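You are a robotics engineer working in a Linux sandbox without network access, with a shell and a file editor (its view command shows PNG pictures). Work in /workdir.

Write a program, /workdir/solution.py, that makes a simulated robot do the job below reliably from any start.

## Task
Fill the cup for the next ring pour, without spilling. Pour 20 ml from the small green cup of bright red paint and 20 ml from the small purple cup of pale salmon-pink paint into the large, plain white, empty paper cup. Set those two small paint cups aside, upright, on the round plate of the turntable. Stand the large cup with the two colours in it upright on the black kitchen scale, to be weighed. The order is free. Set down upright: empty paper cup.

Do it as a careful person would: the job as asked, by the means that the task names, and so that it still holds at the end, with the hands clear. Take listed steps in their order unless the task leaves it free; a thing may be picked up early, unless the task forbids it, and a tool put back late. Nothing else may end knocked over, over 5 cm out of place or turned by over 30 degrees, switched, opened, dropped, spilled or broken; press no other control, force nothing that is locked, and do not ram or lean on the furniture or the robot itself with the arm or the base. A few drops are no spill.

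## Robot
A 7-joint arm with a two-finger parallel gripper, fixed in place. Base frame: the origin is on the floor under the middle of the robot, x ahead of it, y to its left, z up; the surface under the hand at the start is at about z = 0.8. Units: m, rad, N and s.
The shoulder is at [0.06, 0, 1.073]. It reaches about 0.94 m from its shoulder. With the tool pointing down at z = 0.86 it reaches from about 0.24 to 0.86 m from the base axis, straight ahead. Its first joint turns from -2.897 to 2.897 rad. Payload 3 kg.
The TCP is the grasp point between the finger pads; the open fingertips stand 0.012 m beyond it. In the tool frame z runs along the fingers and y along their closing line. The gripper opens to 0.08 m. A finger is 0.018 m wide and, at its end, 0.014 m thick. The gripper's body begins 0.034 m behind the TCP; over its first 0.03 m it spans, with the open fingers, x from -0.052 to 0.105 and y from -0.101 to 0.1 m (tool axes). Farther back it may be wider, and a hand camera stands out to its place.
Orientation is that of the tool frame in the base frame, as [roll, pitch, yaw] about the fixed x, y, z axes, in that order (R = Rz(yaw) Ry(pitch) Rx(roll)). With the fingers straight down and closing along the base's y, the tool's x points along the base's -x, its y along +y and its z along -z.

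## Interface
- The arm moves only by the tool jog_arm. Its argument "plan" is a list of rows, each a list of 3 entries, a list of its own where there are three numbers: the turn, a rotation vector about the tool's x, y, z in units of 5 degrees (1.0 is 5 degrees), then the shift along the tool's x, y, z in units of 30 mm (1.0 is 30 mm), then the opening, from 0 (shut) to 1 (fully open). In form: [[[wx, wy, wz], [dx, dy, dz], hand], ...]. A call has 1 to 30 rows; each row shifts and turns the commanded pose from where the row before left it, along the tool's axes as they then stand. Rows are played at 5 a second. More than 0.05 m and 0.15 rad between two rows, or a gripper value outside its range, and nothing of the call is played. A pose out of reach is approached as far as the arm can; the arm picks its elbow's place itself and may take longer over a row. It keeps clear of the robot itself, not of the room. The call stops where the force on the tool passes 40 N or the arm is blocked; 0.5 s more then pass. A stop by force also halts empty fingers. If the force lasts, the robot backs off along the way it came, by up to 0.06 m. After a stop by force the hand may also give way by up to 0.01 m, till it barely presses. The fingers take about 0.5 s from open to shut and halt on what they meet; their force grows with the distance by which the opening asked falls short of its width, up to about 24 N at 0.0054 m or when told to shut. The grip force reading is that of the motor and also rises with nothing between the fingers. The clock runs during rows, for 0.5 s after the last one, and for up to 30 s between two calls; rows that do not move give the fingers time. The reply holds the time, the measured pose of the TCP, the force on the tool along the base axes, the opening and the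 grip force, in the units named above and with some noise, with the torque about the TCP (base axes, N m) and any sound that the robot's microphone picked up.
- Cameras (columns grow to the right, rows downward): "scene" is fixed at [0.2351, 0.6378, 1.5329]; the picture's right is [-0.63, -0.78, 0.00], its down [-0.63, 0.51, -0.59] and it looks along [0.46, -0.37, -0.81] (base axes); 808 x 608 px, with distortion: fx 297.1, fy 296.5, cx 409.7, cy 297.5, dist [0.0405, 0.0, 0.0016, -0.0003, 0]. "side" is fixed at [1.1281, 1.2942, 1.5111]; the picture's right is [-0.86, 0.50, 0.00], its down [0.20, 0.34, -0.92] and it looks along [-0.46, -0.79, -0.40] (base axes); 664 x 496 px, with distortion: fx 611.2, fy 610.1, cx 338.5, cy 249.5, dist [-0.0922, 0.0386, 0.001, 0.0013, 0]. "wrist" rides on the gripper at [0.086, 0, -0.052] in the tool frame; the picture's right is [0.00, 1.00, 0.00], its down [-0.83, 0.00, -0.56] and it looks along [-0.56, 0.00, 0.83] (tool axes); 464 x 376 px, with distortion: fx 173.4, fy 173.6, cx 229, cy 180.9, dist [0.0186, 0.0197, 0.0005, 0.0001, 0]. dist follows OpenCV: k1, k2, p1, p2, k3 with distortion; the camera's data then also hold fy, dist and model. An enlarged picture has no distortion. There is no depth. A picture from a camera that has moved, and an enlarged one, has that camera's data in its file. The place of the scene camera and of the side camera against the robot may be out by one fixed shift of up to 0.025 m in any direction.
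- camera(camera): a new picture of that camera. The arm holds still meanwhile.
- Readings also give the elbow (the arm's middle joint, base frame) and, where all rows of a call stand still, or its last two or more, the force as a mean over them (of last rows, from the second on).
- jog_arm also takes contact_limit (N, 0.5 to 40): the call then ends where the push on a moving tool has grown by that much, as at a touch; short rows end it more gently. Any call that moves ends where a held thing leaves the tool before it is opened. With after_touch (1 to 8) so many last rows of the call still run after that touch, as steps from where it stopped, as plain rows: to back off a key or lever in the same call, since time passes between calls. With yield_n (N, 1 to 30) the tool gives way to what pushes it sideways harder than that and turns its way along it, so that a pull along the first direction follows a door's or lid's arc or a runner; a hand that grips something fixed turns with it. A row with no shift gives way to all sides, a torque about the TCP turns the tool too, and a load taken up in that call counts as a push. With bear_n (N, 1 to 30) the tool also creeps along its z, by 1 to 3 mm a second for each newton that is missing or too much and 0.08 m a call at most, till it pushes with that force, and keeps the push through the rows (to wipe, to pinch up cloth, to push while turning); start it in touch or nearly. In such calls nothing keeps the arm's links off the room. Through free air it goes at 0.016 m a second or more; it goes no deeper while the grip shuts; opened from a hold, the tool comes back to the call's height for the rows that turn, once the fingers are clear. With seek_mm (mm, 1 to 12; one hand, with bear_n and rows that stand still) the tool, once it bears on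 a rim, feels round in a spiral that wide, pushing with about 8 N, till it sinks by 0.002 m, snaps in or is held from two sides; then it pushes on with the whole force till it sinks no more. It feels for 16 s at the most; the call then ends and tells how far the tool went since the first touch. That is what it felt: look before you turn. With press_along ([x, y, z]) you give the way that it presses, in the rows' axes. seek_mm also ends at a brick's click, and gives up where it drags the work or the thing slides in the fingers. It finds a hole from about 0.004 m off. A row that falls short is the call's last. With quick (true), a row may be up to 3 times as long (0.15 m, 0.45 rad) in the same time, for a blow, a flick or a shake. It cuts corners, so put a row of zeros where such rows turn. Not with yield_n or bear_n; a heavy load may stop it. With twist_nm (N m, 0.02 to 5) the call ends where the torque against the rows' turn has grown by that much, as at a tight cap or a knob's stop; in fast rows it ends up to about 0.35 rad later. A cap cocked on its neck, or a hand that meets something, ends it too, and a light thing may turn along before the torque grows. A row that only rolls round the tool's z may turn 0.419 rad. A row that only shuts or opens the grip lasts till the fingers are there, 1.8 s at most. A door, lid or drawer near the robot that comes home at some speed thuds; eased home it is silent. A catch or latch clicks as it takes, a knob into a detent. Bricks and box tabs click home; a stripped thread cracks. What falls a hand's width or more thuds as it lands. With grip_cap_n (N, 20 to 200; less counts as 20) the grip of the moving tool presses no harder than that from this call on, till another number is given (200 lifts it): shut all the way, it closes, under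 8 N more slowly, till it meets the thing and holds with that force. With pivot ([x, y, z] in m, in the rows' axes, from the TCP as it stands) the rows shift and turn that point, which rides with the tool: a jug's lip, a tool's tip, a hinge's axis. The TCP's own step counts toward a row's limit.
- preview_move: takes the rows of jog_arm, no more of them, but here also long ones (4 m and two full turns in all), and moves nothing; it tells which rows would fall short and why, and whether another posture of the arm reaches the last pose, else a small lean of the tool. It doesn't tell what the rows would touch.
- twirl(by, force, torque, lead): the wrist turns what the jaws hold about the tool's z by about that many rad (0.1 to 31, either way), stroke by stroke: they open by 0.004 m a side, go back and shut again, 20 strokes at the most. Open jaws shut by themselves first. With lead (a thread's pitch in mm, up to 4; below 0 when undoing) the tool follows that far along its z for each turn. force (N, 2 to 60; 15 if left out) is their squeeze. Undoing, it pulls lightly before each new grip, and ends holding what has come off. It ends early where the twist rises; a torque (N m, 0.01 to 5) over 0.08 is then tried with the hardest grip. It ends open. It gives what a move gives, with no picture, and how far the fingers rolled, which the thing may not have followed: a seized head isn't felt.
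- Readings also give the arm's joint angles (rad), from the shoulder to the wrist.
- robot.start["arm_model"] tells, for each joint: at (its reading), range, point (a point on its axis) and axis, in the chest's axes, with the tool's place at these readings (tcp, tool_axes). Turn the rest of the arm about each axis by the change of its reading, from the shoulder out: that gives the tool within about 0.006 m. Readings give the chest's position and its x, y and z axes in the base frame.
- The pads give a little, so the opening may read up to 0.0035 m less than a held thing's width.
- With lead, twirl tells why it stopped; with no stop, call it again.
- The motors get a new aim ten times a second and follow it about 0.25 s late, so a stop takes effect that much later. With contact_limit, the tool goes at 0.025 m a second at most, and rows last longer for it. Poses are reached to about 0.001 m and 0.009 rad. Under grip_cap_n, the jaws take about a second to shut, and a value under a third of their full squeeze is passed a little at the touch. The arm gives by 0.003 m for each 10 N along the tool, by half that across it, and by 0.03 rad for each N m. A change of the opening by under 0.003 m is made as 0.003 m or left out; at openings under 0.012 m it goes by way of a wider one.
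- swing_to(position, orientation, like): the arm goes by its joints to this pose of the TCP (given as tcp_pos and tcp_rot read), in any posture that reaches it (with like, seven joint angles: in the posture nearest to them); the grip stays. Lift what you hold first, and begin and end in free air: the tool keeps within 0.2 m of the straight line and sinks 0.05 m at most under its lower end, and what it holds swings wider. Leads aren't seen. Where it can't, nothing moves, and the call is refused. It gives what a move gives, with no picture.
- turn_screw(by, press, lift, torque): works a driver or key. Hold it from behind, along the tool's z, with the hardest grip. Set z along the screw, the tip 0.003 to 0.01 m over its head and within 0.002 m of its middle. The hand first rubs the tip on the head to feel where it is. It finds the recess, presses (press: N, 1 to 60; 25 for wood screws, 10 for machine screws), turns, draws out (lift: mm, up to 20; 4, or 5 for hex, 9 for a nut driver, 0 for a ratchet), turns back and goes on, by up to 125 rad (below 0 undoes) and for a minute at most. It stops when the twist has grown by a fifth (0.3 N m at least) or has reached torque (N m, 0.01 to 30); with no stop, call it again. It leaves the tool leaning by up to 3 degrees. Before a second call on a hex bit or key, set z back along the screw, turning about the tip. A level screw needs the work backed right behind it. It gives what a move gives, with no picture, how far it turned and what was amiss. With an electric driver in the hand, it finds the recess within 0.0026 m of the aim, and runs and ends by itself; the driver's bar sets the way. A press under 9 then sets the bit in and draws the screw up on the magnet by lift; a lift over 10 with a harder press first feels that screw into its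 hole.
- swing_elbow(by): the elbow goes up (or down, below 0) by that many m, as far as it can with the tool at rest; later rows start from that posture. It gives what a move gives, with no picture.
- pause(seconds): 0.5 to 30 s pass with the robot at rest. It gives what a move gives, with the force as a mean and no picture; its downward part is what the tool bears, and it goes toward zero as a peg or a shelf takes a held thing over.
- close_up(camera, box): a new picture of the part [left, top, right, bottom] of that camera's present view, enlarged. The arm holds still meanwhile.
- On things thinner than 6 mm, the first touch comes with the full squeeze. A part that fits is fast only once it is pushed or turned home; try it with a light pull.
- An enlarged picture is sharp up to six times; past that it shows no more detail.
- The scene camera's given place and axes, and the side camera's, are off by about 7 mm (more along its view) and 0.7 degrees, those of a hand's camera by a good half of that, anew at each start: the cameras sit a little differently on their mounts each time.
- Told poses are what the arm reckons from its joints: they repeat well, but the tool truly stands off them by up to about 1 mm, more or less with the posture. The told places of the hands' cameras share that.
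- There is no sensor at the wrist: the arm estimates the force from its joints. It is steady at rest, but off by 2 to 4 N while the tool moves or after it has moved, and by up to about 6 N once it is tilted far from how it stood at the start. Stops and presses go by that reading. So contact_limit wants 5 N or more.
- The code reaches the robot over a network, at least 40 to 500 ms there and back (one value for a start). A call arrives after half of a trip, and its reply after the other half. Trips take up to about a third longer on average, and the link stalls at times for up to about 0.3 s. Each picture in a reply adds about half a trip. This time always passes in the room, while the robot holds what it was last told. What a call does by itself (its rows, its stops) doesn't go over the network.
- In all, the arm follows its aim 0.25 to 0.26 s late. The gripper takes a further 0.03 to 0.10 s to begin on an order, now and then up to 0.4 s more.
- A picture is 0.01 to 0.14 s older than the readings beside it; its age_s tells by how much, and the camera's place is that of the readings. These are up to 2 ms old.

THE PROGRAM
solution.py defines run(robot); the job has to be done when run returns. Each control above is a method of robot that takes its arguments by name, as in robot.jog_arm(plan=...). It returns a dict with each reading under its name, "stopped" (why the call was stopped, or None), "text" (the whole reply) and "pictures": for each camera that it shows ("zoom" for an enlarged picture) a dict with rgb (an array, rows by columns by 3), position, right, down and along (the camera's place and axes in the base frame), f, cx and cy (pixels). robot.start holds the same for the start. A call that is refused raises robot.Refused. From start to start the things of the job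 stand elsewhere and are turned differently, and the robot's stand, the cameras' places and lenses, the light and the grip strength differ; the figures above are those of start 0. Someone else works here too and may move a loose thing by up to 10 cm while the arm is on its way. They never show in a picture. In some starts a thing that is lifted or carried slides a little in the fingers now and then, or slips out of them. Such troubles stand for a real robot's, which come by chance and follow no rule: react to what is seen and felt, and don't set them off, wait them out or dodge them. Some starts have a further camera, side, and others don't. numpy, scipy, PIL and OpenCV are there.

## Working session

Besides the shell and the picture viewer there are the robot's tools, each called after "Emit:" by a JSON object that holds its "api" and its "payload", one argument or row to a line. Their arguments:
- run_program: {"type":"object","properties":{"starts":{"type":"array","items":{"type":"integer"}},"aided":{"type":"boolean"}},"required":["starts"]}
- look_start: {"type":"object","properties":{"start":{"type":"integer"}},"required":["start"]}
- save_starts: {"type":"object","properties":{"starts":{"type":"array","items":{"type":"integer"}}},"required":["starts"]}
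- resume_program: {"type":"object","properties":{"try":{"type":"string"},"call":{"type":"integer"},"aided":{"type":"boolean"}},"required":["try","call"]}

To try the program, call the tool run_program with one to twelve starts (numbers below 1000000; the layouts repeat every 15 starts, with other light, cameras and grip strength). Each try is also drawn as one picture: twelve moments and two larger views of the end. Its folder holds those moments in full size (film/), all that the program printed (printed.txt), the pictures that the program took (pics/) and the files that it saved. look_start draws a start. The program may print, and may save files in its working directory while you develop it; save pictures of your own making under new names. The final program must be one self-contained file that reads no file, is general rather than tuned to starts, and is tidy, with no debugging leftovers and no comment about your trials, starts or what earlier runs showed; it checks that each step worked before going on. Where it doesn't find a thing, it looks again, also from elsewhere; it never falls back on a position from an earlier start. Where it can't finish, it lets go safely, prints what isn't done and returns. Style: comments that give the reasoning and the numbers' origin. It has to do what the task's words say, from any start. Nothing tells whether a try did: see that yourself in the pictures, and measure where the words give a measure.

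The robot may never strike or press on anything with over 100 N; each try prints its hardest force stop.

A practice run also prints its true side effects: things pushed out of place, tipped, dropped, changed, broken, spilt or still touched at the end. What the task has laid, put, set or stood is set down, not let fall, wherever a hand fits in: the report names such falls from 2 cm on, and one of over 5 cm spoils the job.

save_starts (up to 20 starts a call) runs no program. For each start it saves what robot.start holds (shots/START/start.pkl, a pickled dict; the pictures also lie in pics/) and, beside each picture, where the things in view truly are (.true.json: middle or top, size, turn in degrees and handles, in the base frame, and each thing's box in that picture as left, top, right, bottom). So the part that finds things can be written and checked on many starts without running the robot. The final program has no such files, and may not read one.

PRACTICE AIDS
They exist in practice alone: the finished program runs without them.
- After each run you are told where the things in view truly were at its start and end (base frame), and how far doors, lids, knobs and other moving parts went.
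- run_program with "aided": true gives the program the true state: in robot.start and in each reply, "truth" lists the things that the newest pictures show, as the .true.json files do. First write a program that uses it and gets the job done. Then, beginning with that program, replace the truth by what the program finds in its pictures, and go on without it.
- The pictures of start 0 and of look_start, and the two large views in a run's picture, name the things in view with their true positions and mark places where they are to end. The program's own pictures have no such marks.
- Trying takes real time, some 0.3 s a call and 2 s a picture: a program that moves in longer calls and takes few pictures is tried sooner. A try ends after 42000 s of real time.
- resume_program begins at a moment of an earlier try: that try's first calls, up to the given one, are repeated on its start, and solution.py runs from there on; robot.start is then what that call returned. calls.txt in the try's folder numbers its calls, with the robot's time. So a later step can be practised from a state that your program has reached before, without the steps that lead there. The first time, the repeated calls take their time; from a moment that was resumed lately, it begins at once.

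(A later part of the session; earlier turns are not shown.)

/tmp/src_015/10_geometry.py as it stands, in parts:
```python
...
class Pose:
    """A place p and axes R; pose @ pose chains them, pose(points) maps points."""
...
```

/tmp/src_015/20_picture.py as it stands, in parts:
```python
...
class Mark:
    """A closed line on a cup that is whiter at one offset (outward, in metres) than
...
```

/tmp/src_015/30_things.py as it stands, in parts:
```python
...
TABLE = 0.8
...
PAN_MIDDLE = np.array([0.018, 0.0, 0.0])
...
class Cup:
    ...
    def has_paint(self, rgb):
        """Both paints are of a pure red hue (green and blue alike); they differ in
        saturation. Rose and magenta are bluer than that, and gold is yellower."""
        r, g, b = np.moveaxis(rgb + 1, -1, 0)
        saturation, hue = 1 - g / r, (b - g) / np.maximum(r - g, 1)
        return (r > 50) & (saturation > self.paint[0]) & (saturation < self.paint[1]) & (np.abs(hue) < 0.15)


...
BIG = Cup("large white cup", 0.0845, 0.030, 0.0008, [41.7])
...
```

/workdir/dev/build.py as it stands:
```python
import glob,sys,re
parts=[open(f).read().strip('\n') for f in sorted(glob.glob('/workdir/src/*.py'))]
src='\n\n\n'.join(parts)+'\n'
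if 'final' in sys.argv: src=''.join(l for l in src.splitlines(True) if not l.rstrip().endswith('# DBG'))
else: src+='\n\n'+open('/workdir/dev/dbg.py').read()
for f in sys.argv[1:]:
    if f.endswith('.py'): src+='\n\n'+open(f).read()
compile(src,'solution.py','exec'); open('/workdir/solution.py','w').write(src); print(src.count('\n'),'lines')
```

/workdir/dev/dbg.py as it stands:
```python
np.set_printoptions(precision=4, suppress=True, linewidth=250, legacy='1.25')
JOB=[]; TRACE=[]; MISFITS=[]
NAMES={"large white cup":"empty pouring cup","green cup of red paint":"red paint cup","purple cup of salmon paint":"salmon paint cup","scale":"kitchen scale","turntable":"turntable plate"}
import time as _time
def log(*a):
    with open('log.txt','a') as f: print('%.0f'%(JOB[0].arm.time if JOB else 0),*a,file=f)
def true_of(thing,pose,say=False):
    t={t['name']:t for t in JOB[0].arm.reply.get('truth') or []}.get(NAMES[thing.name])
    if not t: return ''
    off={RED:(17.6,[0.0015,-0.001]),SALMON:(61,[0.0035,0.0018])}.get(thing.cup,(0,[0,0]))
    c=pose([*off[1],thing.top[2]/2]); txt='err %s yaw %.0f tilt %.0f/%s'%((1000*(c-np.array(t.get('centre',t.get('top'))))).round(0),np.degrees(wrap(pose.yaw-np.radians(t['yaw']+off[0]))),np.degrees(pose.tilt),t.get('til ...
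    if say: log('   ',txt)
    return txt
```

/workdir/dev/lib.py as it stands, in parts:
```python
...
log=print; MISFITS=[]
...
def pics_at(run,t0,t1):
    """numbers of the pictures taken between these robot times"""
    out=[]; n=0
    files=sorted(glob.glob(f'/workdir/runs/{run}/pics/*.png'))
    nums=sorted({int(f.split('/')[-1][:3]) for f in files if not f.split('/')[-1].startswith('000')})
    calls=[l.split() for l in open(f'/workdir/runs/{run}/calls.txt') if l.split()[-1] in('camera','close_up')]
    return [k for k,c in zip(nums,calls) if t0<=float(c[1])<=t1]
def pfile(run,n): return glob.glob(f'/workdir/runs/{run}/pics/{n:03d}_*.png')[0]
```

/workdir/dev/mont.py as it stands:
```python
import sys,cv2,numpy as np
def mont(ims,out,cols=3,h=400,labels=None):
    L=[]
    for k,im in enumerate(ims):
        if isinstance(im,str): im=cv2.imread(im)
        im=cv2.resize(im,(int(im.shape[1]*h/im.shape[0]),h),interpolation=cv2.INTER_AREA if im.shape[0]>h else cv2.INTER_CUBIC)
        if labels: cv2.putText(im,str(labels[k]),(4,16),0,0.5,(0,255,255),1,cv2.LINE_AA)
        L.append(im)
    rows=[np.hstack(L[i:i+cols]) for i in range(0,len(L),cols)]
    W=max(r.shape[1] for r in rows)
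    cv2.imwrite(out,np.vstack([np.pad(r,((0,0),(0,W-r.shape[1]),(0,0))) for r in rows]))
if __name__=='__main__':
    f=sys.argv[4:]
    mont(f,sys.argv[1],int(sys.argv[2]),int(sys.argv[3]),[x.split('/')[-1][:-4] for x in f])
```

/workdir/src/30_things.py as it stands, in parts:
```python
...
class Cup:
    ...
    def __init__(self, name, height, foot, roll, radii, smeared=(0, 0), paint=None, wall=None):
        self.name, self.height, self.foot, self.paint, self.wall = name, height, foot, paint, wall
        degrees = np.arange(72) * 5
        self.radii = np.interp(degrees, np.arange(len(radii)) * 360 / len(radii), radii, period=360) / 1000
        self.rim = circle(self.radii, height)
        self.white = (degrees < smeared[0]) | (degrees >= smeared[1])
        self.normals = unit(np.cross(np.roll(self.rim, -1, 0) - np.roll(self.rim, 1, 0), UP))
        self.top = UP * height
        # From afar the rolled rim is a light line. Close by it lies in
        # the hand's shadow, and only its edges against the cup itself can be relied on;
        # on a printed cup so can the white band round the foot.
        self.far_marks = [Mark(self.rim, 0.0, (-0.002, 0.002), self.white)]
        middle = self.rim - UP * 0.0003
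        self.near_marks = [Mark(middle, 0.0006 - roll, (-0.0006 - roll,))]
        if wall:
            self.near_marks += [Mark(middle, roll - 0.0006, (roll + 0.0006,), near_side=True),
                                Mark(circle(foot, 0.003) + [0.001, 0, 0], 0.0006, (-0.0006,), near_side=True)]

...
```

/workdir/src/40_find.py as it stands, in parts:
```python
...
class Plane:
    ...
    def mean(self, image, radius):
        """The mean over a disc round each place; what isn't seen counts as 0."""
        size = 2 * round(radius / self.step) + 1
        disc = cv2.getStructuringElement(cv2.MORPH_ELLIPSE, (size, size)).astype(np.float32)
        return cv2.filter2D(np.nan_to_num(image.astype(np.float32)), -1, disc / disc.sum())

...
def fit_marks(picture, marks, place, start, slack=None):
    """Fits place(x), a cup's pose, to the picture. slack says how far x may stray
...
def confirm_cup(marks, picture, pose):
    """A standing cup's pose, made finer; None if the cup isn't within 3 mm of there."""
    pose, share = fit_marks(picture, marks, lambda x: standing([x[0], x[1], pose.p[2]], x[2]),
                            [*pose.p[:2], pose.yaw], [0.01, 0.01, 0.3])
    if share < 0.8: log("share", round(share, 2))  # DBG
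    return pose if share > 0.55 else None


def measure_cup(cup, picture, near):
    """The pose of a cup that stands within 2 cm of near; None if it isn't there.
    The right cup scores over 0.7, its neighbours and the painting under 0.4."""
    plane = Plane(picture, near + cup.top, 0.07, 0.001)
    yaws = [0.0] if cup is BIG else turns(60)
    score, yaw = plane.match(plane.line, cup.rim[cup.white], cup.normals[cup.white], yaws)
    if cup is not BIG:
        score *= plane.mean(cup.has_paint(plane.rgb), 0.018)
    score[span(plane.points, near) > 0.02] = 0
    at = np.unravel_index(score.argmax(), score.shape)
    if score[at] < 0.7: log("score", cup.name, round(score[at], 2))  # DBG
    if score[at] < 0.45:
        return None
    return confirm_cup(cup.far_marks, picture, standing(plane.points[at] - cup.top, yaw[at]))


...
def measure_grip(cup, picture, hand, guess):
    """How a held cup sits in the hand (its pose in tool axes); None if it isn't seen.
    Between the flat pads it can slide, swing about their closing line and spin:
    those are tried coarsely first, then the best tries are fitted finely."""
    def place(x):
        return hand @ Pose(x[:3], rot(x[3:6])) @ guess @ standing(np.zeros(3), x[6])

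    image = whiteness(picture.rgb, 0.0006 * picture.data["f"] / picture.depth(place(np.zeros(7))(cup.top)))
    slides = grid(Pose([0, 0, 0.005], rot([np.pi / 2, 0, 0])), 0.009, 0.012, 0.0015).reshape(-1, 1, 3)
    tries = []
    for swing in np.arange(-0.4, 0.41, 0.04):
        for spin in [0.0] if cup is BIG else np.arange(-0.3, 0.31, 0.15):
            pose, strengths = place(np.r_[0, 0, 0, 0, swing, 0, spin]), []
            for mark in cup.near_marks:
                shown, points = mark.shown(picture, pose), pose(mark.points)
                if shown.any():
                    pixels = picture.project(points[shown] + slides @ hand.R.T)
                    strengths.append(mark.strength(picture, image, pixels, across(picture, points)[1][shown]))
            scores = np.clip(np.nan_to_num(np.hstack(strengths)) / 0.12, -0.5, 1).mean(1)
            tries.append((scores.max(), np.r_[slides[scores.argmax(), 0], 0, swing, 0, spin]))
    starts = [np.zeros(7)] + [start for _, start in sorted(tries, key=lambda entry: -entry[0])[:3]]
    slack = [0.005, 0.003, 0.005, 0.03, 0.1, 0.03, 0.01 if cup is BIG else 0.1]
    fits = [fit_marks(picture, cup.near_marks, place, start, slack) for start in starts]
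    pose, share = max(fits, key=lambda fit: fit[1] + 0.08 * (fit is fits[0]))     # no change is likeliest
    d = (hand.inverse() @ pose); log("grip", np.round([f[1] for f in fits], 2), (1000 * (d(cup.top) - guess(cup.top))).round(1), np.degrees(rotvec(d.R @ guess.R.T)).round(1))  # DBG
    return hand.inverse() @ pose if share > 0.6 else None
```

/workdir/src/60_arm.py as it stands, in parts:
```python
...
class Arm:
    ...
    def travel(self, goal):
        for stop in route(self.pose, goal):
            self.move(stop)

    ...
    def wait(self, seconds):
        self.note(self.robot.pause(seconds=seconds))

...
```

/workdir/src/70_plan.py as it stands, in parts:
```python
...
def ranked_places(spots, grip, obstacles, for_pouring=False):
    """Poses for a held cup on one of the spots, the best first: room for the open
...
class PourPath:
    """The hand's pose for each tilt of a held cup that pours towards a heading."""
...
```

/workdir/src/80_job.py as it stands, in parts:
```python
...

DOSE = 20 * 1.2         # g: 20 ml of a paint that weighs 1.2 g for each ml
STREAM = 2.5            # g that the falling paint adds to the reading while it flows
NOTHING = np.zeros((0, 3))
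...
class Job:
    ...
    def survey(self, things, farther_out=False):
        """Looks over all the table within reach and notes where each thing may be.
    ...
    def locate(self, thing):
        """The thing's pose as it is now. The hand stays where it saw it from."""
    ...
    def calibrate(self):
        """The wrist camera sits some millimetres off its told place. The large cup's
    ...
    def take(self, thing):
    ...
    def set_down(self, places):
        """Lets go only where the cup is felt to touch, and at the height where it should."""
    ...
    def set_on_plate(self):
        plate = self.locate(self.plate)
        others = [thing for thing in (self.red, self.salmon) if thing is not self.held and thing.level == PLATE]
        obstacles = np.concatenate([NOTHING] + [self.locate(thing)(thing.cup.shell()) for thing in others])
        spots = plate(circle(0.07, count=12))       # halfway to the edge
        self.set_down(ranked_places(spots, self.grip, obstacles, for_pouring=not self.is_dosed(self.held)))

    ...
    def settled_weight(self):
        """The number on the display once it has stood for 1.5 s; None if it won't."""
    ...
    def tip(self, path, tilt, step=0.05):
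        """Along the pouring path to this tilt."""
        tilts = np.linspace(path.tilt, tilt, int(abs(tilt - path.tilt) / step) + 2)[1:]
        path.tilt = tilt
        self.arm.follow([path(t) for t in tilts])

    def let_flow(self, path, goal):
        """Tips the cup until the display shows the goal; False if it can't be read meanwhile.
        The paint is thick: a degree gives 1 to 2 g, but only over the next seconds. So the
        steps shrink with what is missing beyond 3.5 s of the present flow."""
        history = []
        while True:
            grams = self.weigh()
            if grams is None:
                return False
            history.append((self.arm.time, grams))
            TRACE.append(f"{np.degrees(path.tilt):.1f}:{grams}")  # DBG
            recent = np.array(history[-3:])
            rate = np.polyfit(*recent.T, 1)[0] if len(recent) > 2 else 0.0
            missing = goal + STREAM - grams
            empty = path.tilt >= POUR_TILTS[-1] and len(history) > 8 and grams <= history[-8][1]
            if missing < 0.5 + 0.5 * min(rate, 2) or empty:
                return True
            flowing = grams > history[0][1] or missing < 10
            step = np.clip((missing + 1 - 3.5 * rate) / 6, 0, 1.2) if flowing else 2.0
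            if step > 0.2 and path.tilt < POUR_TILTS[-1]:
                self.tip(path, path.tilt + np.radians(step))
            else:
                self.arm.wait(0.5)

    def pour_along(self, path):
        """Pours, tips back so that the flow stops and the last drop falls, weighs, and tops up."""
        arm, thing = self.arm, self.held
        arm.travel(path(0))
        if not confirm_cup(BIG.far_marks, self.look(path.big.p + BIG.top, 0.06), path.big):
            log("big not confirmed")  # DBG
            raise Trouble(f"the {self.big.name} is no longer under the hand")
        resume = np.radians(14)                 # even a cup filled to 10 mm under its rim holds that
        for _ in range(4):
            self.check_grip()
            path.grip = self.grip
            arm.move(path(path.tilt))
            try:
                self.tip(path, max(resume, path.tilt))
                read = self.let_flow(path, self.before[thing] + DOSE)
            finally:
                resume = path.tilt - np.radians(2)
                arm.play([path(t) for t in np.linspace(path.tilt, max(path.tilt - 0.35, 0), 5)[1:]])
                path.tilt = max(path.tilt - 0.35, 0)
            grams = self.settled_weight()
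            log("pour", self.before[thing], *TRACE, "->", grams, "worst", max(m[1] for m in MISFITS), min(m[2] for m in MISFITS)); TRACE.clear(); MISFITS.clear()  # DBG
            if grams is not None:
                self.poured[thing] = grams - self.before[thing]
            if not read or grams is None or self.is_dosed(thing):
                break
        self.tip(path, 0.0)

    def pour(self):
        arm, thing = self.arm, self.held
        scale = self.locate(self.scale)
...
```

```bash
cd /workdir && cat > dev/ed.py <<'E'
def sub(f,a,b,n=1):
    f='/workdir/src/'+[x for x in __import__('os').listdir('/workdir/src') if x.startswith(f)][0]
    s=open(f).read(); assert s.count(a)>=1,(f,a); assert n!=1 or s.count(a)==1,('many',f,a); open(f,'w').write(s.replace(a,b))
E
python3 - <<'E'
exec(open('/workdir/dev/ed.py').read())
sub('30','''        self.near_marks = [Mark(middle, 0.0006 - roll, (-0.0006 - roll,))]
        if wall:
            self.near_marks += [Mark(middle, roll - 0.0006, (roll + 0.0006,), near_side=True),''',
'''        self.near_marks = self.far_marks + [Mark(middle, 0.0006 - roll, (-0.0006 - roll,), self.white)]
        self.held_marks = [Mark(middle, 0.0006 - roll, (-0.0006 - roll,))]
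        if wall:
            self.held_marks += [Mark(middle, roll - 0.0006, (roll + 0.0006,), near_side=True),''')
sub('40','for mark in cup.near_marks:','for mark in cup.held_marks:')
sub('40','fit_marks(picture, cup.near_marks, place','fit_marks(picture, cup.held_marks, place')
sub('40','''    """A standing cup's pose, made finer; None if the cup isn't within 3 mm of there."""''',
'''    """A standing cup's pose, made finer; None if the cup isn't within some millimetres
    of there. On the cup about 0.6 of the marks or more agree, beside it under 0.4."""''')
sub('40','''    if share < 0.8: log''','''    if share < 0.65: log''')
sub('40','return pose if share > 0.55 else None','return pose if share > 0.48 else None')
sub('40','''        score *= plane.mean(cup.has_paint(plane.rgb), 0.018)''','''        score *= np.minimum(plane.mean(cup.has_paint(plane.rgb), 0.021) / 0.6, 1)      # the rest may be glare''')
sub('40','if score[at] < 0.45:','if score[at] < 0.55:')
sub('40','its neighbours and the painting under 0.4.','its neighbours and the painting about 0.4.')
sub('80','confirm_cup(BIG.far_marks, self.look','confirm_cup(BIG.near_marks, self.look')
E
cat > dev/exp_density.py <<'E'
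def run(robot):
    job=Job(robot); JOB[:]=[job]; arm=job.arm
    job.survey([job.plate,job.red,job.salmon,job.scale,job.big]); job.calibrate()
    job.locate(job.plate); job.locate(job.scale)
    thing=job.salmon if WHICH(robot) else job.red
    def weigh_cup():
        spot=job.locate(job.scale)(PAN_MIDDLE)
        job.set_down(ranked_places([spot],job.grip,NOTHING,True)); job.locate(job.scale)
        print(thing.name,'weighs',job.settled_weight(),MISFITS[-1]); job.take(thing)
    job.take(thing); weigh_cup()
    path=PourPath(thing.cup,job.grip,Pose([0.33,-0.3,TABLE-0.03]),-0.7)
    arm.travel(path(0)); job.tip(path,0.5); job.tip(path,np.radians(76),0.005); arm.wait(15); job.tip(path,0.3); arm.wait(5); job.tip(path,0.0)
    weigh_cup()
    job.set_on_plate()
def WHICH(robot): return [t for t in robot.start['truth'] if t['name']=='kitchen scale pan'][0]['top'][1]<-0.02
E
python3 dev/build.py dev/exp_density.py
```

```text
1441 lines
```

Emit:
{"api": "run_program", "payload": {
  "starts": [3,4],
  "aided": true
}}

```text
start 3: the program ran to its end; ended at 296 s after 184 calls; force stops 0; side effects: spilled 34 ml or g; something was spilt; picture: runs/017_start3/film.png
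truly, at the start (base frame, m): red paint cup middle [0.861, 0.2, 0.827], turned -90.0 degrees; empty pouring cup middle [0.421, 0.206, 0.842], turned 160.0 degrees; turntable plate top [0.4, 0.58, 0.87], turned -90.0 degrees; salmon paint cup middle [0.606, 0.032, 0.827], turned -90.0 degrees; kitchen scale pan top [0.418, -0.05, 0.818], turned -90.0 degrees; turntable middle [0.4, 0.58, 0.866], turned to -0.0 degrees (shut 0.0, open 360.0); turntable base middle [0.4, 0.58, 0.826], turned -90.0 degrees
truly, at the end (base frame, m): red paint cup middle [0.861, 0.2, 0.827], turned -90.0 degrees; empty pouring cup middle [0.421, 0.206, 0.842], turned 160.0 degrees; turntable plate top [0.4, 0.58, 0.87], turned -90.0 degrees; salmon paint cup middle [0.367, 0.522, 0.898], turned -43.0 degrees; kitchen scale pan top [0.418, -0.05, 0.818], turned -90.0 degrees; turntable middle [0.4, 0.58, 0.866], turned to -0.4 degrees (shut 0.0, open 360.0); turntable base middle [0.4, 0.58, 0.826], turned -90.0 degrees
truly, parts that move: turntable turns from 0 (shut) to 360 (open) degrees: -0 at the start, -0.4 to -0 on the way, -0.4 at the end; kitchen scale tare button slides from 0 (shut) to 2 (open) mm: -0 at the start, -0 to -0 on the way, -0 at the end; airbrush trigger slides from 0 (shut) to 4 (open) mm: -0 at the start, -0 to -0 on the way, -0 at the end; second leg lock turns from 0 (shut) to 70 (open) degrees: -0 at the start, -0 to -0 on the way, -0 at the end; torch gas knob turns from 0 (shut) to 120 (open) degrees: 0 at the start, 0 to 0 on the way, 0 at the end
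purple cup of salmon paint weighs 53 (53, 0.027, 3.92)
purple cup of salmon paint weighs 9 (9, 0.011, 9.73)

start 4: the program ran to its end; ended at 340 s after 188 calls; force stops 0; side effects: spilled 35 ml or g; something was spilt; picture: runs/017_start4/film.png
truly, at the start (base frame, m): red paint cup middle [0.893, 0.159, 0.827], turned -112.0 degrees; empty pouring cup middle [0.341, 0.28, 0.842], turned -73.0 degrees; turntable plate top [0.45, 0.63, 0.87], turned -90.0 degrees; salmon paint cup middle [0.656, 0.232, 0.827], turned -93.0 degrees; kitchen scale pan top [0.468, 0.0, 0.818], turned -90.0 degrees; turntable middle [0.45, 0.63, 0.866], turned to -0.0 degrees (shut 0.0, open 360.0)
truly, at the end (base frame, m): red paint cup middle [0.415, 0.57, 0.898], turned 63.0 degrees; empty pouring cup middle [0.341, 0.28, 0.842], turned -73.0 degrees; turntable plate top [0.45, 0.63, 0.87], turned -90.0 degrees; salmon paint cup middle [0.656, 0.232, 0.827], turned -93.0 degrees; kitchen scale pan top [0.468, 0.0, 0.818], turned -90.0 degrees; turntable middle [0.45, 0.63, 0.866], turned to 0.3 degrees (shut 0.0, open 360.0); turntable base middle [0.45, 0.63, 0.826], turned -90.0 degrees
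truly, parts that move: turntable turns from 0 (shut) to 360 (open) degrees: -0 at the start, -0 to 0.3 on the way, 0.3 at the end; kitchen scale tare button slides from 0 (shut) to 2 (open) mm: -0 at the start, -0 to -0 on the way, -0 at the end; torch gas knob turns from 0 (shut) to 120 (open) degrees: 0 at the start, 0 to 0 on the way, 0 at the end; second leg lock turns from 0 (shut) to 70 (open) degrees: -0 at the start, -0 to -0 on the way, -0 at the end; torch ignition button slides from 0 (shut) to 5 (open) mm: -0 at the start, -0 to -0 on the way, -0 at the end; second tripod leg slides from 0 (shut) to 180 (open) mm: -0 at the start, -0 to -0 on the way, -0 at the end; airbrush trigger slides from 0 (shut) to 4 (open) mm: -0 at the start, -0 to -0 on the way, -0 at the end
green cup of red paint weighs 56 (56, 0.04, 2.05)
green cup of red paint weighs 10 (10, 0.029, 4.09)
```

```bash
cd /workdir && python3 - <<'E'
exec(open('/workdir/dev/ed.py').read())
sub('80','''DOSE = 20 * 1.2         # g: 20 ml of a paint that weighs 1.2 g for each ml
STREAM = 2.5            # g that the falling paint adds to the reading while it flows''',
'''DOSE = 20 * 1.3         # g: either paint weighs 1.3 g for each ml (measured with this scale)
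STREAM = 2.0            # g that the falling paint adds to the reading while it flows''')
sub('80','''            history.append((self.arm.time, grams))
            TRACE.append(f"{np.degrees(path.tilt):.1f}:{grams}")  # DBG
''','''            TRACE.append(f"{np.degrees(path.tilt):.1f}:{grams}")  # DBG
            grams = max([grams] + [shown for _, shown in history])      # it dips where the stream breaks
            history.append((self.arm.time, grams))
''')
sub('80','if missing < 0.5 + 0.5 * min(rate, 2) or empty:','if missing < 0.5 + 0.7 * min(rate, 2) or empty:')
sub('80','''        self.tip(path, 0.0)

''','''        self.tip(path, 0.0)
        arm.wait(4)                             # what runs down the outside drips into the large cup

''')
E
cat > dev/brief.sh <<'E'
#!/bin/bash
# brief.sh RUNPREFIX : the notable lines of each start's log
for d in $(ls -d /workdir/runs/$1_start* | sort -V); do echo "== $(basename $d)"; grep -E "share|score|pour |unread|rim not|not at|not confirmed|SETBACK|stopped:|preview refused" $d/log.txt | grep -v "stopped in row.*the force on the tool changed" | sed 's/ cup of [a-z]* paint//; s/, /,/g' | sed -E 's/pour ([0-9]+) .* ([^ ]+ [^ ]+ [^ ]+ [^ ]+ ->)/pour \1 .. \2/' | cut -c1-160 | tr '\n' '|'; echo; done
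E
chmod +x dev/brief.sh; python3 dev/build.py
```

```text
1426 lines
```

Emit:
{"api": "run_program", "payload": {
  "starts": [6,7,8,9,10,11,12,13,14],
  "aided": true
}}

```text
start 6: the program ran to its end; ended at 483 s after 391 calls; force stops 0; side effects: none; picture: runs/018_start6/film.png
truly, at the start (base frame, m): red paint cup middle [0.613, -0.261, 0.827], turned -141.0 degrees; empty pouring cup middle [0.325, -0.049, 0.842], turned 1.0 degrees; turntable plate top [0.693, 0.198, 0.87], turned -135.0 degrees; salmon paint cup middle [0.429, -0.356, 0.827], turned -130.0 degrees; kitchen scale pan top [0.26, -0.26, 0.818], turned -135.0 degrees; turntable middle [0.693, 0.198, 0.866], turned to -0.0 degrees (shut 0.0, open 360.0)
truly, at the end (base frame, m): red paint cup middle [0.729, 0.136, 0.898], turned 13.0 degrees; empty pouring cup middle [0.271, -0.271, 0.86], turned -30.0 degrees; turntable plate top [0.693, 0.198, 0.87], turned -135.0 degrees; salmon paint cup middle [0.633, 0.165, 0.898], turned -26.0 degrees; kitchen scale pan top [0.26, -0.26, 0.818], turned -135.0 degrees; kitchen scale middle [0.247, -0.247, 0.809], turned -135.0 degrees; kitchen scale tare button middle [0.148, -0.226, 0.819], slid to -0.0 (shut 0.0, open 0.002)
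truly, parts that move: turntable turns from 0 (shut) to 360 (open) degrees: -0 at the start, -0.3 to -0 on the way, -0.2 at the end; kitchen scale tare button slides from 0 (shut) to 2 (open) mm: -0 at the start, -0 to -0 on the way, -0 at the end; airbrush trigger slides from 0 (shut) to 4 (open) mm: -0 at the start, -0 to -0 on the way, -0 at the end; second leg lock turns from 0 (shut) to 70 (open) degrees: -0 at the start, -0 to -0 on the way, -0 at the end; second tripod leg slides from 0 (shut) to 180 (open) mm: -0 at the start, -0 to -0 on the way, -0 at the end; torch gas knob turns from 0 (shut) to 120 (open) degrees: 0 at the start, 0 to 0 on the way, 0 at the end; torch ignition button slides from 0 (shut) to 5 (open) mm: -0 at the start, -0 to -0 on the way, -0 at the end
Setback: the large white cup is no longer under the hand
Poured 29 g from the purple cup of salmon paint.
Poured 25 g from the green cup of red paint.

start 7: the program ran to its end; ended at 477 s after 408 calls; force stops 0; side effects: none; picture: runs/018_start7/film.png
truly, at the start (base frame, m): red paint cup middle [0.864, 0.082, 0.827], turned 178.0 degrees; empty pouring cup middle [0.29, 0.204, 0.842], turned -72.0 degrees; turntable plate top [0.4, 0.58, 0.87], turned -90.0 degrees; salmon paint cup middle [0.57, 0.101, 0.827], turned -62.0 degrees; kitchen scale pan top [0.418, -0.05, 0.818], turned -90.0 degrees; turntable middle [0.4, 0.58, 0.866], turned to -0.0 degrees (shut 0.0, open 360.0); turntable base middle [0.4, 0.58, 0.826], turned -90.0 degrees
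truly, at the end (base frame, m): red paint cup middle [0.463, 0.546, 0.898], turned 58.0 degrees; empty pouring cup middle [0.433, -0.05, 0.86], turned -102.0 degrees; turntable plate top [0.4, 0.58, 0.87], turned -90.0 degrees; salmon paint cup middle [0.362, 0.523, 0.898], turned 27.0 degrees; kitchen scale pan top [0.418, -0.05, 0.818], turned -90.0 degrees; kitchen scale middle [0.4, -0.05, 0.809], turned -90.0 degrees; kitchen scale tare button middle [0.314, -0.105, 0.819], slid to -0.0 (shut 0.0, open 0.002)
truly, parts that move: turntable turns from 0 (shut) to 360 (open) degrees: -0 at the start, -0 to 0.4 on the way, 0.4 at the end; kitchen scale tare button slides from 0 (shut) to 2 (open) mm: -0 at the start, -0 to -0 on the way, -0 at the end; airbrush trigger slides from 0 (shut) to 4 (open) mm: -0 at the start, -0 to -0 on the way, -0 at the end; torch gas knob turns from 0 (shut) to 120 (open) degrees: 0 at the start, 0 to 0 on the way, 0 at the end; second leg lock turns from 0 (shut) to 70 (open) degrees: -0 at the start, -0 to -0 on the way, -0 at the end; second tripod leg slides from 0 (shut) to 180 (open) mm: -0 at the start, -0 to -0 on the way, -0 at the end; camcorder turns from 0 (shut) to -70 (open) degrees: 0.1 at the start, 0.1 to 0.1 on the way, 0.1 at the end; first tripod leg slides from 0 (shut) to 180 (open) mm: -0 at the start, -0 to -0 on the way, -0 at the end
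Poured 26 g from the purple cup of salmon paint.
Poured 28 g from the green cup of red paint.

start 8: the program ran to its end; ended at 454 s after 453 calls; force stops 0; side effects: none; picture: runs/018_start8/film.png
truly, at the start (base frame, m): red paint cup middle [0.846, 0.121, 0.827], turned -173.0 degrees; empty pouring cup middle [0.574, 0.31, 0.842], turned 153.0 degrees; turntable plate top [0.4, 0.58, 0.87], turned -90.0 degrees; salmon paint cup middle [0.784, 0.052, 0.827], turned 91.0 degrees; kitchen scale pan top [0.418, -0.05, 0.818], turned -90.0 degrees; turntable middle [0.4, 0.58, 0.866], turned to -0.0 degrees (shut 0.0, open 360.0); turntable base middle [0.4, 0.58, 0.826], turned -90.0 degrees
truly, at the end (base frame, m): red paint cup middle [0.462, 0.545, 0.898], turned 43.0 degrees; empty pouring cup middle [0.434, -0.05, 0.86], turned 136.0 degrees; turntable plate top [0.4, 0.58, 0.87], turned -89.0 degrees; salmon paint cup middle [0.364, 0.521, 0.898], turned 34.0 degrees; kitchen scale pan top [0.418, -0.05, 0.818], turned -90.0 degrees; kitchen scale middle [0.4, -0.05, 0.809], turned -90.0 degrees; kitchen scale tare button middle [0.314, -0.105, 0.819], slid to -0.0 (shut 0.0, open 0.002)
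truly, parts that move: turntable turns from 0 (shut) to 360 (open) degrees: -0 at the start, -0 to 1.2 on the way, 1 at the end; kitchen scale tare button slides from 0 (shut) to 2 (open) mm: -0 at the start, -0 to -0 on the way, -0 at the end; airbrush trigger slides from 0 (shut) to 4 (open) mm: -0 at the start, -0 to -0 on the way, -0 at the end; torch gas knob turns from 0 (shut) to 120 (open) degrees: 0 at the start, 0 to 0 on the way, 0 at the end; torch ignition button slides from 0 (shut) to 5 (open) mm: -0 at the start, -0 to -0 on the way, -0 at the end; second leg lock turns from 0 (shut) to 70 (open) degrees: -0 at the start, -0 to -0 on the way, -0 at the end; second tripod leg slides from 0 (shut) to 180 (open) mm: -0 at the start, -0 to -0 on the way, -0 at the end
Poured 26 g from the purple cup of salmon paint.
Poured 25 g from the green cup of red paint.

start 9: the program ran to its end; ended at 396 s after 383 calls; force stops 0; side effects: none; picture: runs/018_start9/film.png
truly, at the start (base frame, m): red paint cup middle [0.791, 0.15, 0.827], turned 154.0 degrees; empty pouring cup middle [0.261, 0.345, 0.842], turned 16.0 degrees; turntable plate top [0.35, 0.63, 0.87], turned -90.0 degrees; salmon paint cup middle [0.541, 0.041, 0.827], turned -159.0 degrees; kitchen scale pan top [0.368, 0.0, 0.818], turned -90.0 degrees; turntable middle [0.35, 0.63, 0.866], turned to -0.0 degrees (shut 0.0, open 360.0); turntable base middle [0.35, 0.63, 0.826], turned -90.0 degrees
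truly, at the end (base frame, m): red paint cup middle [0.412, 0.594, 0.898], turned 40.0 degrees; empty pouring cup middle [0.384, -0.001, 0.86], turned -30.0 degrees; turntable plate top [0.35, 0.63, 0.87], turned -91.0 degrees; salmon paint cup middle [0.312, 0.571, 0.898], turned 31.0 degrees; kitchen scale pan top [0.368, 0.0, 0.818], turned -90.0 degrees; kitchen scale middle [0.35, 0.0, 0.809], turned -90.0 degrees; kitchen scale tare button middle [0.264, -0.055, 0.819], slid to -0.0 (shut 0.0, open 0.002)
truly, parts that move: turntable turns from 0 (shut) to 360 (open) degrees: -0 at the start, -1 to -0 on the way, -1 at the end; kitchen scale tare button slides from 0 (shut) to 2 (open) mm: -0 at the start, -0 to -0 on the way, -0 at the end; airbrush trigger slides from 0 (shut) to 4 (open) mm: -0 at the start, -0 to -0 on the way, -0 at the end; second leg lock turns from 0 (shut) to 70 (open) degrees: -0 at the start, -0 to -0 on the way, -0 at the end; second tripod leg slides from 0 (shut) to 180 (open) mm: -0 at the start, -0 to -0 on the way, -0 at the end; torch gas knob turns from 0 (shut) to 120 (open) degrees: 0 at the start, 0 to 0 on the way, 0 at the end; torch ignition button slides from 0 (shut) to 5 (open) mm: -0 at the start, -0 to -0 on the way, -0 at the end
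Poured 30 g from the purple cup of salmon paint.
Poured 26 g from the green cup of red paint.

start 10: the program ran to its end; ended at 359 s after 380 calls; force stops 0; side effects: none; picture: runs/018_start10/film.png
truly, at the start (base frame, m): red paint cup middle [0.81, 0.068, 0.827], turned -108.0 degrees; empty pouring cup middle [0.631, 0.309, 0.842], turned 107.0 degrees; turntable plate top [0.35, 0.58, 0.87], turned -90.0 degrees; salmon paint cup middle [0.549, 0.137, 0.827], turned -156.0 degrees; kitchen scale pan top [0.368, -0.05, 0.818], turned -90.0 degrees; turntable middle [0.35, 0.58, 0.866], turned to -0.0 degrees (shut 0.0, open 360.0)
truly, at the end (base frame, m): red paint cup middle [0.412, 0.549, 0.898], turned 45.0 degrees; empty pouring cup middle [0.383, -0.052, 0.86], turned 89.0 degrees; turntable plate top [0.35, 0.58, 0.87], turned -90.0 degrees; salmon paint cup middle [0.316, 0.523, 0.898], turned 16.0 degrees; kitchen scale pan top [0.368, -0.05, 0.818], turned -90.0 degrees; kitchen scale middle [0.35, -0.05, 0.809], turned -90.0 degrees; kitchen scale tare button middle [0.264, -0.105, 0.819], slid to -0.0 (shut 0.0, open 0.002)
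truly, parts that move: turntable turns from 0 (shut) to 360 (open) degrees: -0 at the start, -0.3 to -0 on the way, -0.1 at the end; kitchen scale tare button slides from 0 (shut) to 2 (open) mm: -0 at the start, -0 to -0 on the way, -0 at the end; airbrush trigger slides from 0 (shut) to 4 (open) mm: -0 at the start, -0 to -0 on the way, -0 at the end; torch gas knob turns from 0 (shut) to 120 (open) degrees: 0 at the start, 0 to 0 on the way, 0 at the end; torch ignition button slides from 0 (shut) to 5 (open) mm: -0 at the start, -0 to -0 on the way, -0 at the end; second leg lock turns from 0 (shut) to 70 (open) degrees: -0 at the start, -0 to -0 on the way, -0 at the end; second tripod leg slides from 0 (shut) to 180 (open) mm: -0 at the start, -0 to -0 on the way, -0 at the end; hair dryer switch slides from 0 (shut) to 14 (open) mm: -0 at the start, -0 to -0 on the way, -0 at the end
Poured 27 g from the purple cup of salmon paint.
Poured 25 g from the green cup of red paint.

start 11: the program ran to its end; ended at 479 s after 491 calls; force stops 0; side effects: none; picture: runs/018_start11/film.png
truly, at the start (base frame, m): red paint cup middle [0.811, 0.15, 0.827], turned -90.0 degrees; empty pouring cup middle [0.245, 0.301, 0.842], turned -80.0 degrees; turntable plate top [0.35, 0.53, 0.87], turned -90.0 degrees; salmon paint cup middle [0.524, 0.026, 0.827], turned 175.0 degrees; kitchen scale pan top [0.368, -0.1, 0.818], turned -90.0 degrees; navy paint cup middle [0.632, 0.063, 0.827], turned -90.0 degrees; magenta paint cup middle [0.724, 0.144, 0.827], turned -90.0 degrees; small empty cup middle [0.62, 0.41, 0.827], turned -90.0 degrees; rose paint cup middle [0.711, 0.076, 0.827], turned -90.0 degrees
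truly, at the end (base frame, m): red paint cup middle [0.419, 0.532, 0.898], turned 54.0 degrees; empty pouring cup middle [0.384, -0.101, 0.86], turned -138.0 degrees; turntable plate top [0.35, 0.53, 0.87], turned -91.0 degrees; salmon paint cup middle [0.315, 0.473, 0.898], turned 19.0 degrees; kitchen scale pan top [0.368, -0.1, 0.818], turned -90.0 degrees; kitchen scale middle [0.35, -0.1, 0.809], turned -90.0 degrees; kitchen scale tare button middle [0.264, -0.155, 0.819], slid to -0.0 (shut 0.0, open 0.002)
truly, parts that move: turntable turns from 0 (shut) to 360 (open) degrees: -0 at the start, -0.7 to -0 on the way, -0.7 at the end; kitchen scale tare button slides from 0 (shut) to 2 (open) mm: -0 at the start, -0 to -0 on the way, -0 at the end; airbrush trigger slides from 0 (shut) to 4 (open) mm: -0 at the start, -0 to -0 on the way, -0 at the end; second leg lock turns from 0 (shut) to 70 (open) degrees: -0 at the start, -0 to -0 on the way, -0 at the end; torch gas knob turns from 0 (shut) to 120 (open) degrees: 0 at the start, 0 to 0 on the way, 0 at the end; torch ignition button slides from 0 (shut) to 5 (open) mm: -0 at the start, -0 to -0 on the way, -0 at the end; second tripod leg slides from 0 (shut) to 180 (open) mm: -0 at the start, -0 to -0 on the way, -0 at the end
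Setback: a move fell short (stopped in row 8: the held thing left the tool; the commanded pose is now the measured one)
Poured 29 g from the purple cup of salmon paint.
Poured 30 g from the green cup of red paint.

start 12: the program ran to its end; ended at 347 s after 363 calls; force stops 0; side effects: none; picture: runs/018_start12/film.png
truly, at the start (base frame, m): red paint cup middle [0.786, 0.168, 0.827], turned 9.0 degrees; empty pouring cup middle [0.425, 0.44, 0.842], turned 108.0 degrees; turntable plate top [0.35, 0.63, 0.87], turned -90.0 degrees; salmon paint cup middle [0.529, 0.143, 0.827], turned -117.0 degrees; kitchen scale pan top [0.368, 0.0, 0.818], turned -90.0 degrees; kitchen scale middle [0.35, 0.0, 0.809], turned -90.0 degrees; navy paint cup middle [0.632, 0.163, 0.827], turned -90.0 degrees
truly, at the end (base frame, m): red paint cup middle [0.409, 0.595, 0.898], turned 58.0 degrees; empty pouring cup middle [0.383, -0.002, 0.86], turned 80.0 degrees; turntable plate top [0.35, 0.63, 0.87], turned -90.0 degrees; salmon paint cup middle [0.312, 0.573, 0.898], turned 34.0 degrees; kitchen scale pan top [0.368, 0.0, 0.818], turned -90.0 degrees; kitchen scale middle [0.35, 0.0, 0.809], turned -90.0 degrees; kitchen scale tare button middle [0.264, -0.055, 0.819], slid to -0.0 (shut 0.0, open 0.002)
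truly, parts that move: kitchen scale tare button slides from 0 (shut) to 2 (open) mm: -0 at the start, -0 to -0 on the way, -0 at the end; airbrush trigger slides from 0 (shut) to 4 (open) mm: -0 at the start, -0 to -0 on the way, -0 at the end; turntable turns from 0 (shut) to 360 (open) degrees: -0 at the start, -0 to 0.4 on the way, 0.4 at the end; torch gas knob turns from 0 (shut) to 120 (open) degrees: 0 at the start, 0 to 0 on the way, 0 at the end; second leg lock turns from 0 (shut) to 70 (open) degrees: -0 at the start, -0 to -0 on the way, -0 at the end; torch ignition button slides from 0 (shut) to 5 (open) mm: -0 at the start, -0 to -0 on the way, -0 at the end; second tripod leg slides from 0 (shut) to 180 (open) mm: -0 at the start, -0 to -0 on the way, -0 at the end
Poured 25 g from the purple cup of salmon paint.
Poured 26 g from the green cup of red paint.

start 13: the program ran to its end; ended at 535 s after 437 calls; force stops 0; side effects: none; picture: runs/018_start13/film.png
truly, at the start (base frame, m): red paint cup middle [0.847, 0.067, 0.827], turned -129.0 degrees; empty pouring cup middle [0.5, 0.276, 0.842], turned 158.0 degrees; turntable plate top [0.4, 0.58, 0.87], turned -90.0 degrees; salmon paint cup middle [0.557, -0.031, 0.827], turned -170.0 degrees; kitchen scale pan top [0.418, -0.05, 0.818], turned -90.0 degrees; kitchen scale middle [0.4, -0.05, 0.809], turned -90.0 degrees; kitchen scale tare button middle [0.314, -0.105, 0.819], slid to -0.0 (shut 0.0, open 0.002); navy paint cup middle [0.682, 0.113, 0.827], turned -90.0 degrees; airbrush middle [0.61, -0.241, 0.806], turned 82.0 degrees; airbrush trigger middle [0.643, -0.234, 0.807], slid to -0.0 (shut 0.0, open 0.004)
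truly, at the end (base frame, m): red paint cup middle [0.462, 0.549, 0.898], turned 43.0 degrees; empty pouring cup middle [0.435, -0.051, 0.86], turned 131.0 degrees; turntable plate top [0.4, 0.58, 0.87], turned -90.0 degrees; salmon paint cup middle [0.365, 0.525, 0.898], turned 19.0 degrees; kitchen scale pan top [0.418, -0.05, 0.818], turned -90.0 degrees; kitchen scale middle [0.4, -0.05, 0.809], turned -90.0 degrees; kitchen scale tare button middle [0.314, -0.105, 0.819], slid to -0.0 (shut 0.0, open 0.002)
truly, parts that move: kitchen scale tare button slides from 0 (shut) to 2 (open) mm: -0 at the start, -0 to -0 on the way, -0 at the end; airbrush trigger slides from 0 (shut) to 4 (open) mm: -0 at the start, -0 to -0 on the way, -0 at the end; turntable turns from 0 (shut) to 360 (open) degrees: -0 at the start, -0.7 to 0.1 on the way, 0.1 at the end; torch gas knob turns from 0 (shut) to 120 (open) degrees: 0 at the start, 0 to 0 on the way, 0 at the end; second leg lock turns from 0 (shut) to 70 (open) degrees: -0 at the start, -0 to -0 on the way, -0 at the end; second tripod leg slides from 0 (shut) to 180 (open) mm: -0 at the start, -0 to -0 on the way, -0 at the end; torch ignition button slides from 0 (shut) to 5 (open) mm: -0 at the start, -0 to -0 on the way, -0 at the end; first tripod leg slides from 0 (shut) to 180 (open) mm: -0 at the start, -0 to -0 on the way, -0 at the end
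Poured 25 g from the purple cup of salmon paint.
Poured 26 g from the green cup of red paint.

start 14: the program ran to its end; ended at 480 s after 399 calls; force stops 0; side effects: none; picture: runs/018_start14/film.png
truly, at the start (base frame, m): red paint cup middle [0.812, 0.2, 0.827], turned -90.0 degrees; empty pouring cup middle [0.447, 0.229, 0.842], turned -144.0 degrees; turntable plate top [0.35, 0.58, 0.87], turned -90.0 degrees; salmon paint cup middle [0.711, 0.056, 0.827], turned -92.0 degrees; kitchen scale pan top [0.368, -0.05, 0.818], turned -90.0 degrees; kitchen scale middle [0.35, -0.05, 0.809], turned -90.0 degrees
truly, at the end (base frame, m): red paint cup middle [0.414, 0.549, 0.898], turned 42.0 degrees; empty pouring cup middle [0.384, -0.053, 0.86], turned -163.0 degrees; turntable plate top [0.35, 0.58, 0.87], turned -90.0 degrees; salmon paint cup middle [0.312, 0.523, 0.898], turned 34.0 degrees; kitchen scale pan top [0.368, -0.05, 0.818], turned -90.0 degrees; kitchen scale middle [0.35, -0.05, 0.809], turned -90.0 degrees; kitchen scale tare button middle [0.264, -0.105, 0.819], slid to -0.0 (shut 0.0, open 0.002)
truly, parts that move: turntable turns from 0 (shut) to 360 (open) degrees: -0 at the start, -0.6 to 0.4 on the way, 0.4 at the end; kitchen scale tare button slides from 0 (shut) to 2 (open) mm: -0 at the start, -0 to -0 on the way, -0 at the end; airbrush trigger slides from 0 (shut) to 4 (open) mm: -0 at the start, -0 to -0 on the way, -0 at the end; torch gas knob turns from 0 (shut) to 120 (open) degrees: 0 at the start, 0 to 0 on the way, 0 at the end; second leg lock turns from 0 (shut) to 70 (open) degrees: -0 at the start, -0 to -0 on the way, -0 at the end; second tripod leg slides from 0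 (shut) to 180 (open) mm: -0 at the start, -0 to -0 on the way, -0 at the end; torch ignition button slides from 0 (shut) to 5 (open) mm: -0 at the start, -0 to -0 on the way, -0 at the end
Poured 26 g from the purple cup of salmon paint.
Poured 25 g from the green cup of red paint.
```

```bash
cd /workdir && dev/brief.sh 018; echo; grep -B8 -A8 SETBACK runs/018_start11/log.txt | sed 's/  */ /g' | cut -c1-170; for s in 6 9 11 7; do grep " pour " runs/018_start$s/log.txt | sed -E 's/(([0-9.]+):([0-9]+) )(([0-9.]+):\3 )+([0-9.]+:\3 )/\1.. \6/' | cut -c1-420; done
```

```text
== 018_start6
80 share 0.11|80 SETBACK the large white cup is no longer under the hand|92 score large white cup 0.0|251 pour 8 .. 53.9:30 54.6:32 54.6:34 54.6:35 -> 32 worst 0.051 2.02|273 pour 8 .. 56.7:32 57.6:32 58.4:33 58.9:38 -> 37 worst 0.054 2.35|426 pour 37 .. 57.3:62 57.3:63 57.3:64 57.3:65 -> 62 worst 0.065 1.81|
== 018_start7
210 pour 8 .. 55.6:35 55.6:35 55.6:35 55.9:36 -> 34 worst 0.046 2.36|277 share 0.63|425 pour 34 .. 60.1:59 60.4:60 60.4:61 60.4:62 -> 62 worst 0.052 2.06|
== 018_start8
234 pour 8 .. 55.1:34 55.6:35 55.6:35 55.6:36 -> 34 worst 0.044 2.46|409 pour 34 .. 57.5:58 58.0:59 58.4:60 58.4:61 -> 59 worst 0.06 1.63|
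== 018_start9
201 pour 8 .. 59.9:32 60.5:32 61.2:33 61.9:38 -> 38 worst 0.047 2.2|346 pour 38 .. 57.8:64 58.1:65 58.1:65 58.1:66 -> 64 worst 0.062 1.5|
== 018_start10
185 pour 8 .. 55.8:32 56.3:33 56.8:33 57.3:36 -> 35 worst 0.051 2.17|313 pour 35 .. 57.5:61 57.7:62 57.7:62 57.7:63 -> 60 worst 0.06 1.58|
== 018_start11
175 stopped: stopped in row 8: the held thing left the tool; the commanded pose is now the measured one [0.2,-3.0,0.2] [0.3159 0.4669 0.9658] 0.0332|175 SETBACK a move fell short (stopped in row 8: the held thing left the tool; the commanded pose is now the measured one)|263 pour 8 .. 55.0:30 55.6:32 55.6:34 55.6:35 -> 32 worst 0.047 2.02|281 pour 8 .. 57.7:32 58.5:32 59.4:32 60.2:38 -> 37 worst 0.043 2.29|431 pour 37 .. 62.8:62 63.2:62 63.5:63 63.8:68 -> 67 worst 0.053 1.99|
== 018_start12
177 pour 8 .. 54.8:32 54.8:32 55.4:34 55.4:35 -> 33 worst 0.053 2.04|299 pour 33 .. 58.1:59 58.1:59 58.3:60 58.3:61 -> 59 worst 0.055 2.07|
== 018_start13
270 pour 8 .. 54.5:31 55.0:32 55.4:34 55.4:35 -> 33 worst 0.055 1.8|483 pour 33 .. 58.1:58 58.3:59 58.3:60 58.3:61 -> 59 worst 0.065 1.49|
== 018_start14
277 pour 8 .. 54.6:35 54.6:35 54.6:35 55.0:36 -> 34 worst 0.056 2.02|427 pour 34 .. 57.3:57 57.9:58 58.3:60 58.3:61 -> 59 worst 0.046 2.0|

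154 located purple cup of salmon paint [0.3165 0.4675 0.87 ] 77 err [ 2. -3. -0.] yaw -0 tilt 0/0
155 located purple cup of salmon paint [0.3166 0.4677 0.87 ] 77 err [ 2. -2. -0.] yaw -0 tilt 0/0
162 grasps 126 [(0.0203, 0.063, [0.27, -0.0, -0.1]), (0.0223, 0.065, [0.45, -0.0, -0.1])]
167 hover [-0.5 -0. 0. ]
173 shut 0.0475 16.8 [2.3, -1.2, -1.4]
173 grip [0.77 0.9 0.89 0.91] [-1.2 1.9 0.2] [-0.1 -1.4 4.2]
173 err [-0. -0. -0.] yaw -5 tilt 2/1
175 stopped: stopped in row 8: the held thing left the tool; the commanded pose is now the measured one [0.2, -3.0, 0.2] [0.3159 0.4669 0.9658] 0.0332
175 SETBACK a move fell short (stopped in row 8: the held thing left the tool; the commanded pose is now the measured one)
185 located purple cup of salmon paint [0.3207 0.4657 0.87 ] 81 err [ 1. -3. -0.] yaw 0 tilt 0/0
186 located purple cup of salmon paint [0.3209 0.466 0.87 ] 81 err [ 2. -2. -0.] yaw 0 tilt 0/0
193 grasps 120 [(0.0244, 0.063, [0.36, -0.0, -0.1]), (0.0253, 0.065, [0.53, 0.0, -0.1])]
198 hover [-0.8 -0.5 0. ]
204 shut 0.0475 17.1 [0.0, -0.7, -2.7]
204 grip [0.75 0.9 0.92 0.79] [-1.2 1.9 0.2] [-0.3 -1.5 4.6]
204 err [-1. -0. -0.] yaw -5 tilt 2/0
208 grip [0.9 0.87 0.87 0.91] [-0. -0.1 0. ] [-0. -0.1 -0.2]
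251 pour 8 14.0:8 .. 42.0:8 44.0:9 45.2:11 46.4:13 47.6:16 48.8:19 50.0:22 51.2:24 52.4:27 53.2:28 53.9:30 54.6:32 54.6:34 54.6:35 -> 32 worst 0.051 2.02
273 pour 8 52.6:32 .. 57.6:32 58.4:33 58.9:38 -> 37 worst 0.054 2.35
426 pour 37 14.0:37 .. 38.0:37 40.0:39 41.2:42 42.4:44 43.6:45 44.8:46 46.0:48 47.2:49 48.4:50 49.6:51 50.8:52 52.0:54 53.2:55 54.4:56 55.6:58 56.4:59 57.0:61 57.3:62 57.3:63 57.3:64 57.3:65 -> 62 worst 0.065 1.81
201 pour 8 14.0:8 .. 44.0:8 46.0:10 47.2:13 48.4:15 49.6:18 50.8:21 51.9:24 52.6:26 53.1:27 54.0:29 54.5:31 54.5:32 54.5:33 54.8:31 55.2:32 55.9:32 56.5:32 57.2:32 57.9:32 58.5:32 59.2:32 59.9:32 60.5:32 61.2:33 61.9:38 -> 38 worst 0.047 2.2
346 pour 38 14.0:38 .. 36.0:38 38.0:41 39.2:42 40.4:43 41.6:44 42.8:45 44.0:45 45.2:46 46.4:47 47.6:48 48.8:49 50.0:50 51.2:52 52.4:54 53.5:55 54.7:56 55.9:58 56.6:59 57.1:60 57.8:62 57.8:63 57.8:64 57.8:64 58.1:65 58.1:65 58.1:66 -> 64 worst 0.062 1.5
263 pour 8 14.0:8 .. 44.0:8 46.0:9 47.2:12 48.4:15 49.6:18 50.8:21 51.7:24 52.1:26 52.5:27 53.3:28 54.2:29 55.0:30 55.6:32 55.6:34 55.6:35 -> 32 worst 0.047 2.02
281 pour 8 53.6:32 .. 59.4:32 60.2:38 -> 37 worst 0.043 2.29
431 pour 37 14.0:37 .. 36.0:37 38.0:41 39.2:42 40.4:42 41.6:43 42.8:41 44.0:44 45.2:46 46.4:47 47.6:48 48.8:49 50.0:50 51.2:52 52.4:53 53.6:55 54.6:56 55.4:57 56.3:58 57.0:60 57.0:61 57.0:62 57.2:63 57.2:63 57.5:64 57.5:61 57.5:62 57.8:62 58.2:62 58.5:62 58.8:62 59.2:62 59.5:62 59.8:62 60.2:62 60.5:62 60.8:62 61.2:62 61.5:62 61.8:62 62.2:62 62.5:62 62.8:62 63.2:62 63.5:63 63.8:68 -> 67 worst 0.053 1.99
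210 pour 8 14.0:8 .. 42.0:8 44.0:9 45.2:10 46.4:12 47.6:14 48.8:17 50.0:20 51.2:22 52.4:25 53.3:27 53.9:28 54.7:30 55.2:31 55.6:33 55.6:34 55.6:35 55.6:35 55.6:35 55.9:36 -> 34 worst 0.046 2.36
425 pour 34 14.0:34 .. 28.0:34 30.0:33 32.0:34 34.0:34 36.0:34 38.0:35 39.2:36 40.4:37 41.6:37 42.8:38 44.0:40 45.2:40 46.4:42 47.6:42 48.8:43 50.0:45 51.2:46 52.4:47 53.6:49 54.8:50 56.0:51 57.2:53 58.2:55 58.7:56 59.2:57 59.7:58 60.1:59 60.4:60 60.4:61 60.4:62 -> 62 worst 0.052 2.06
```

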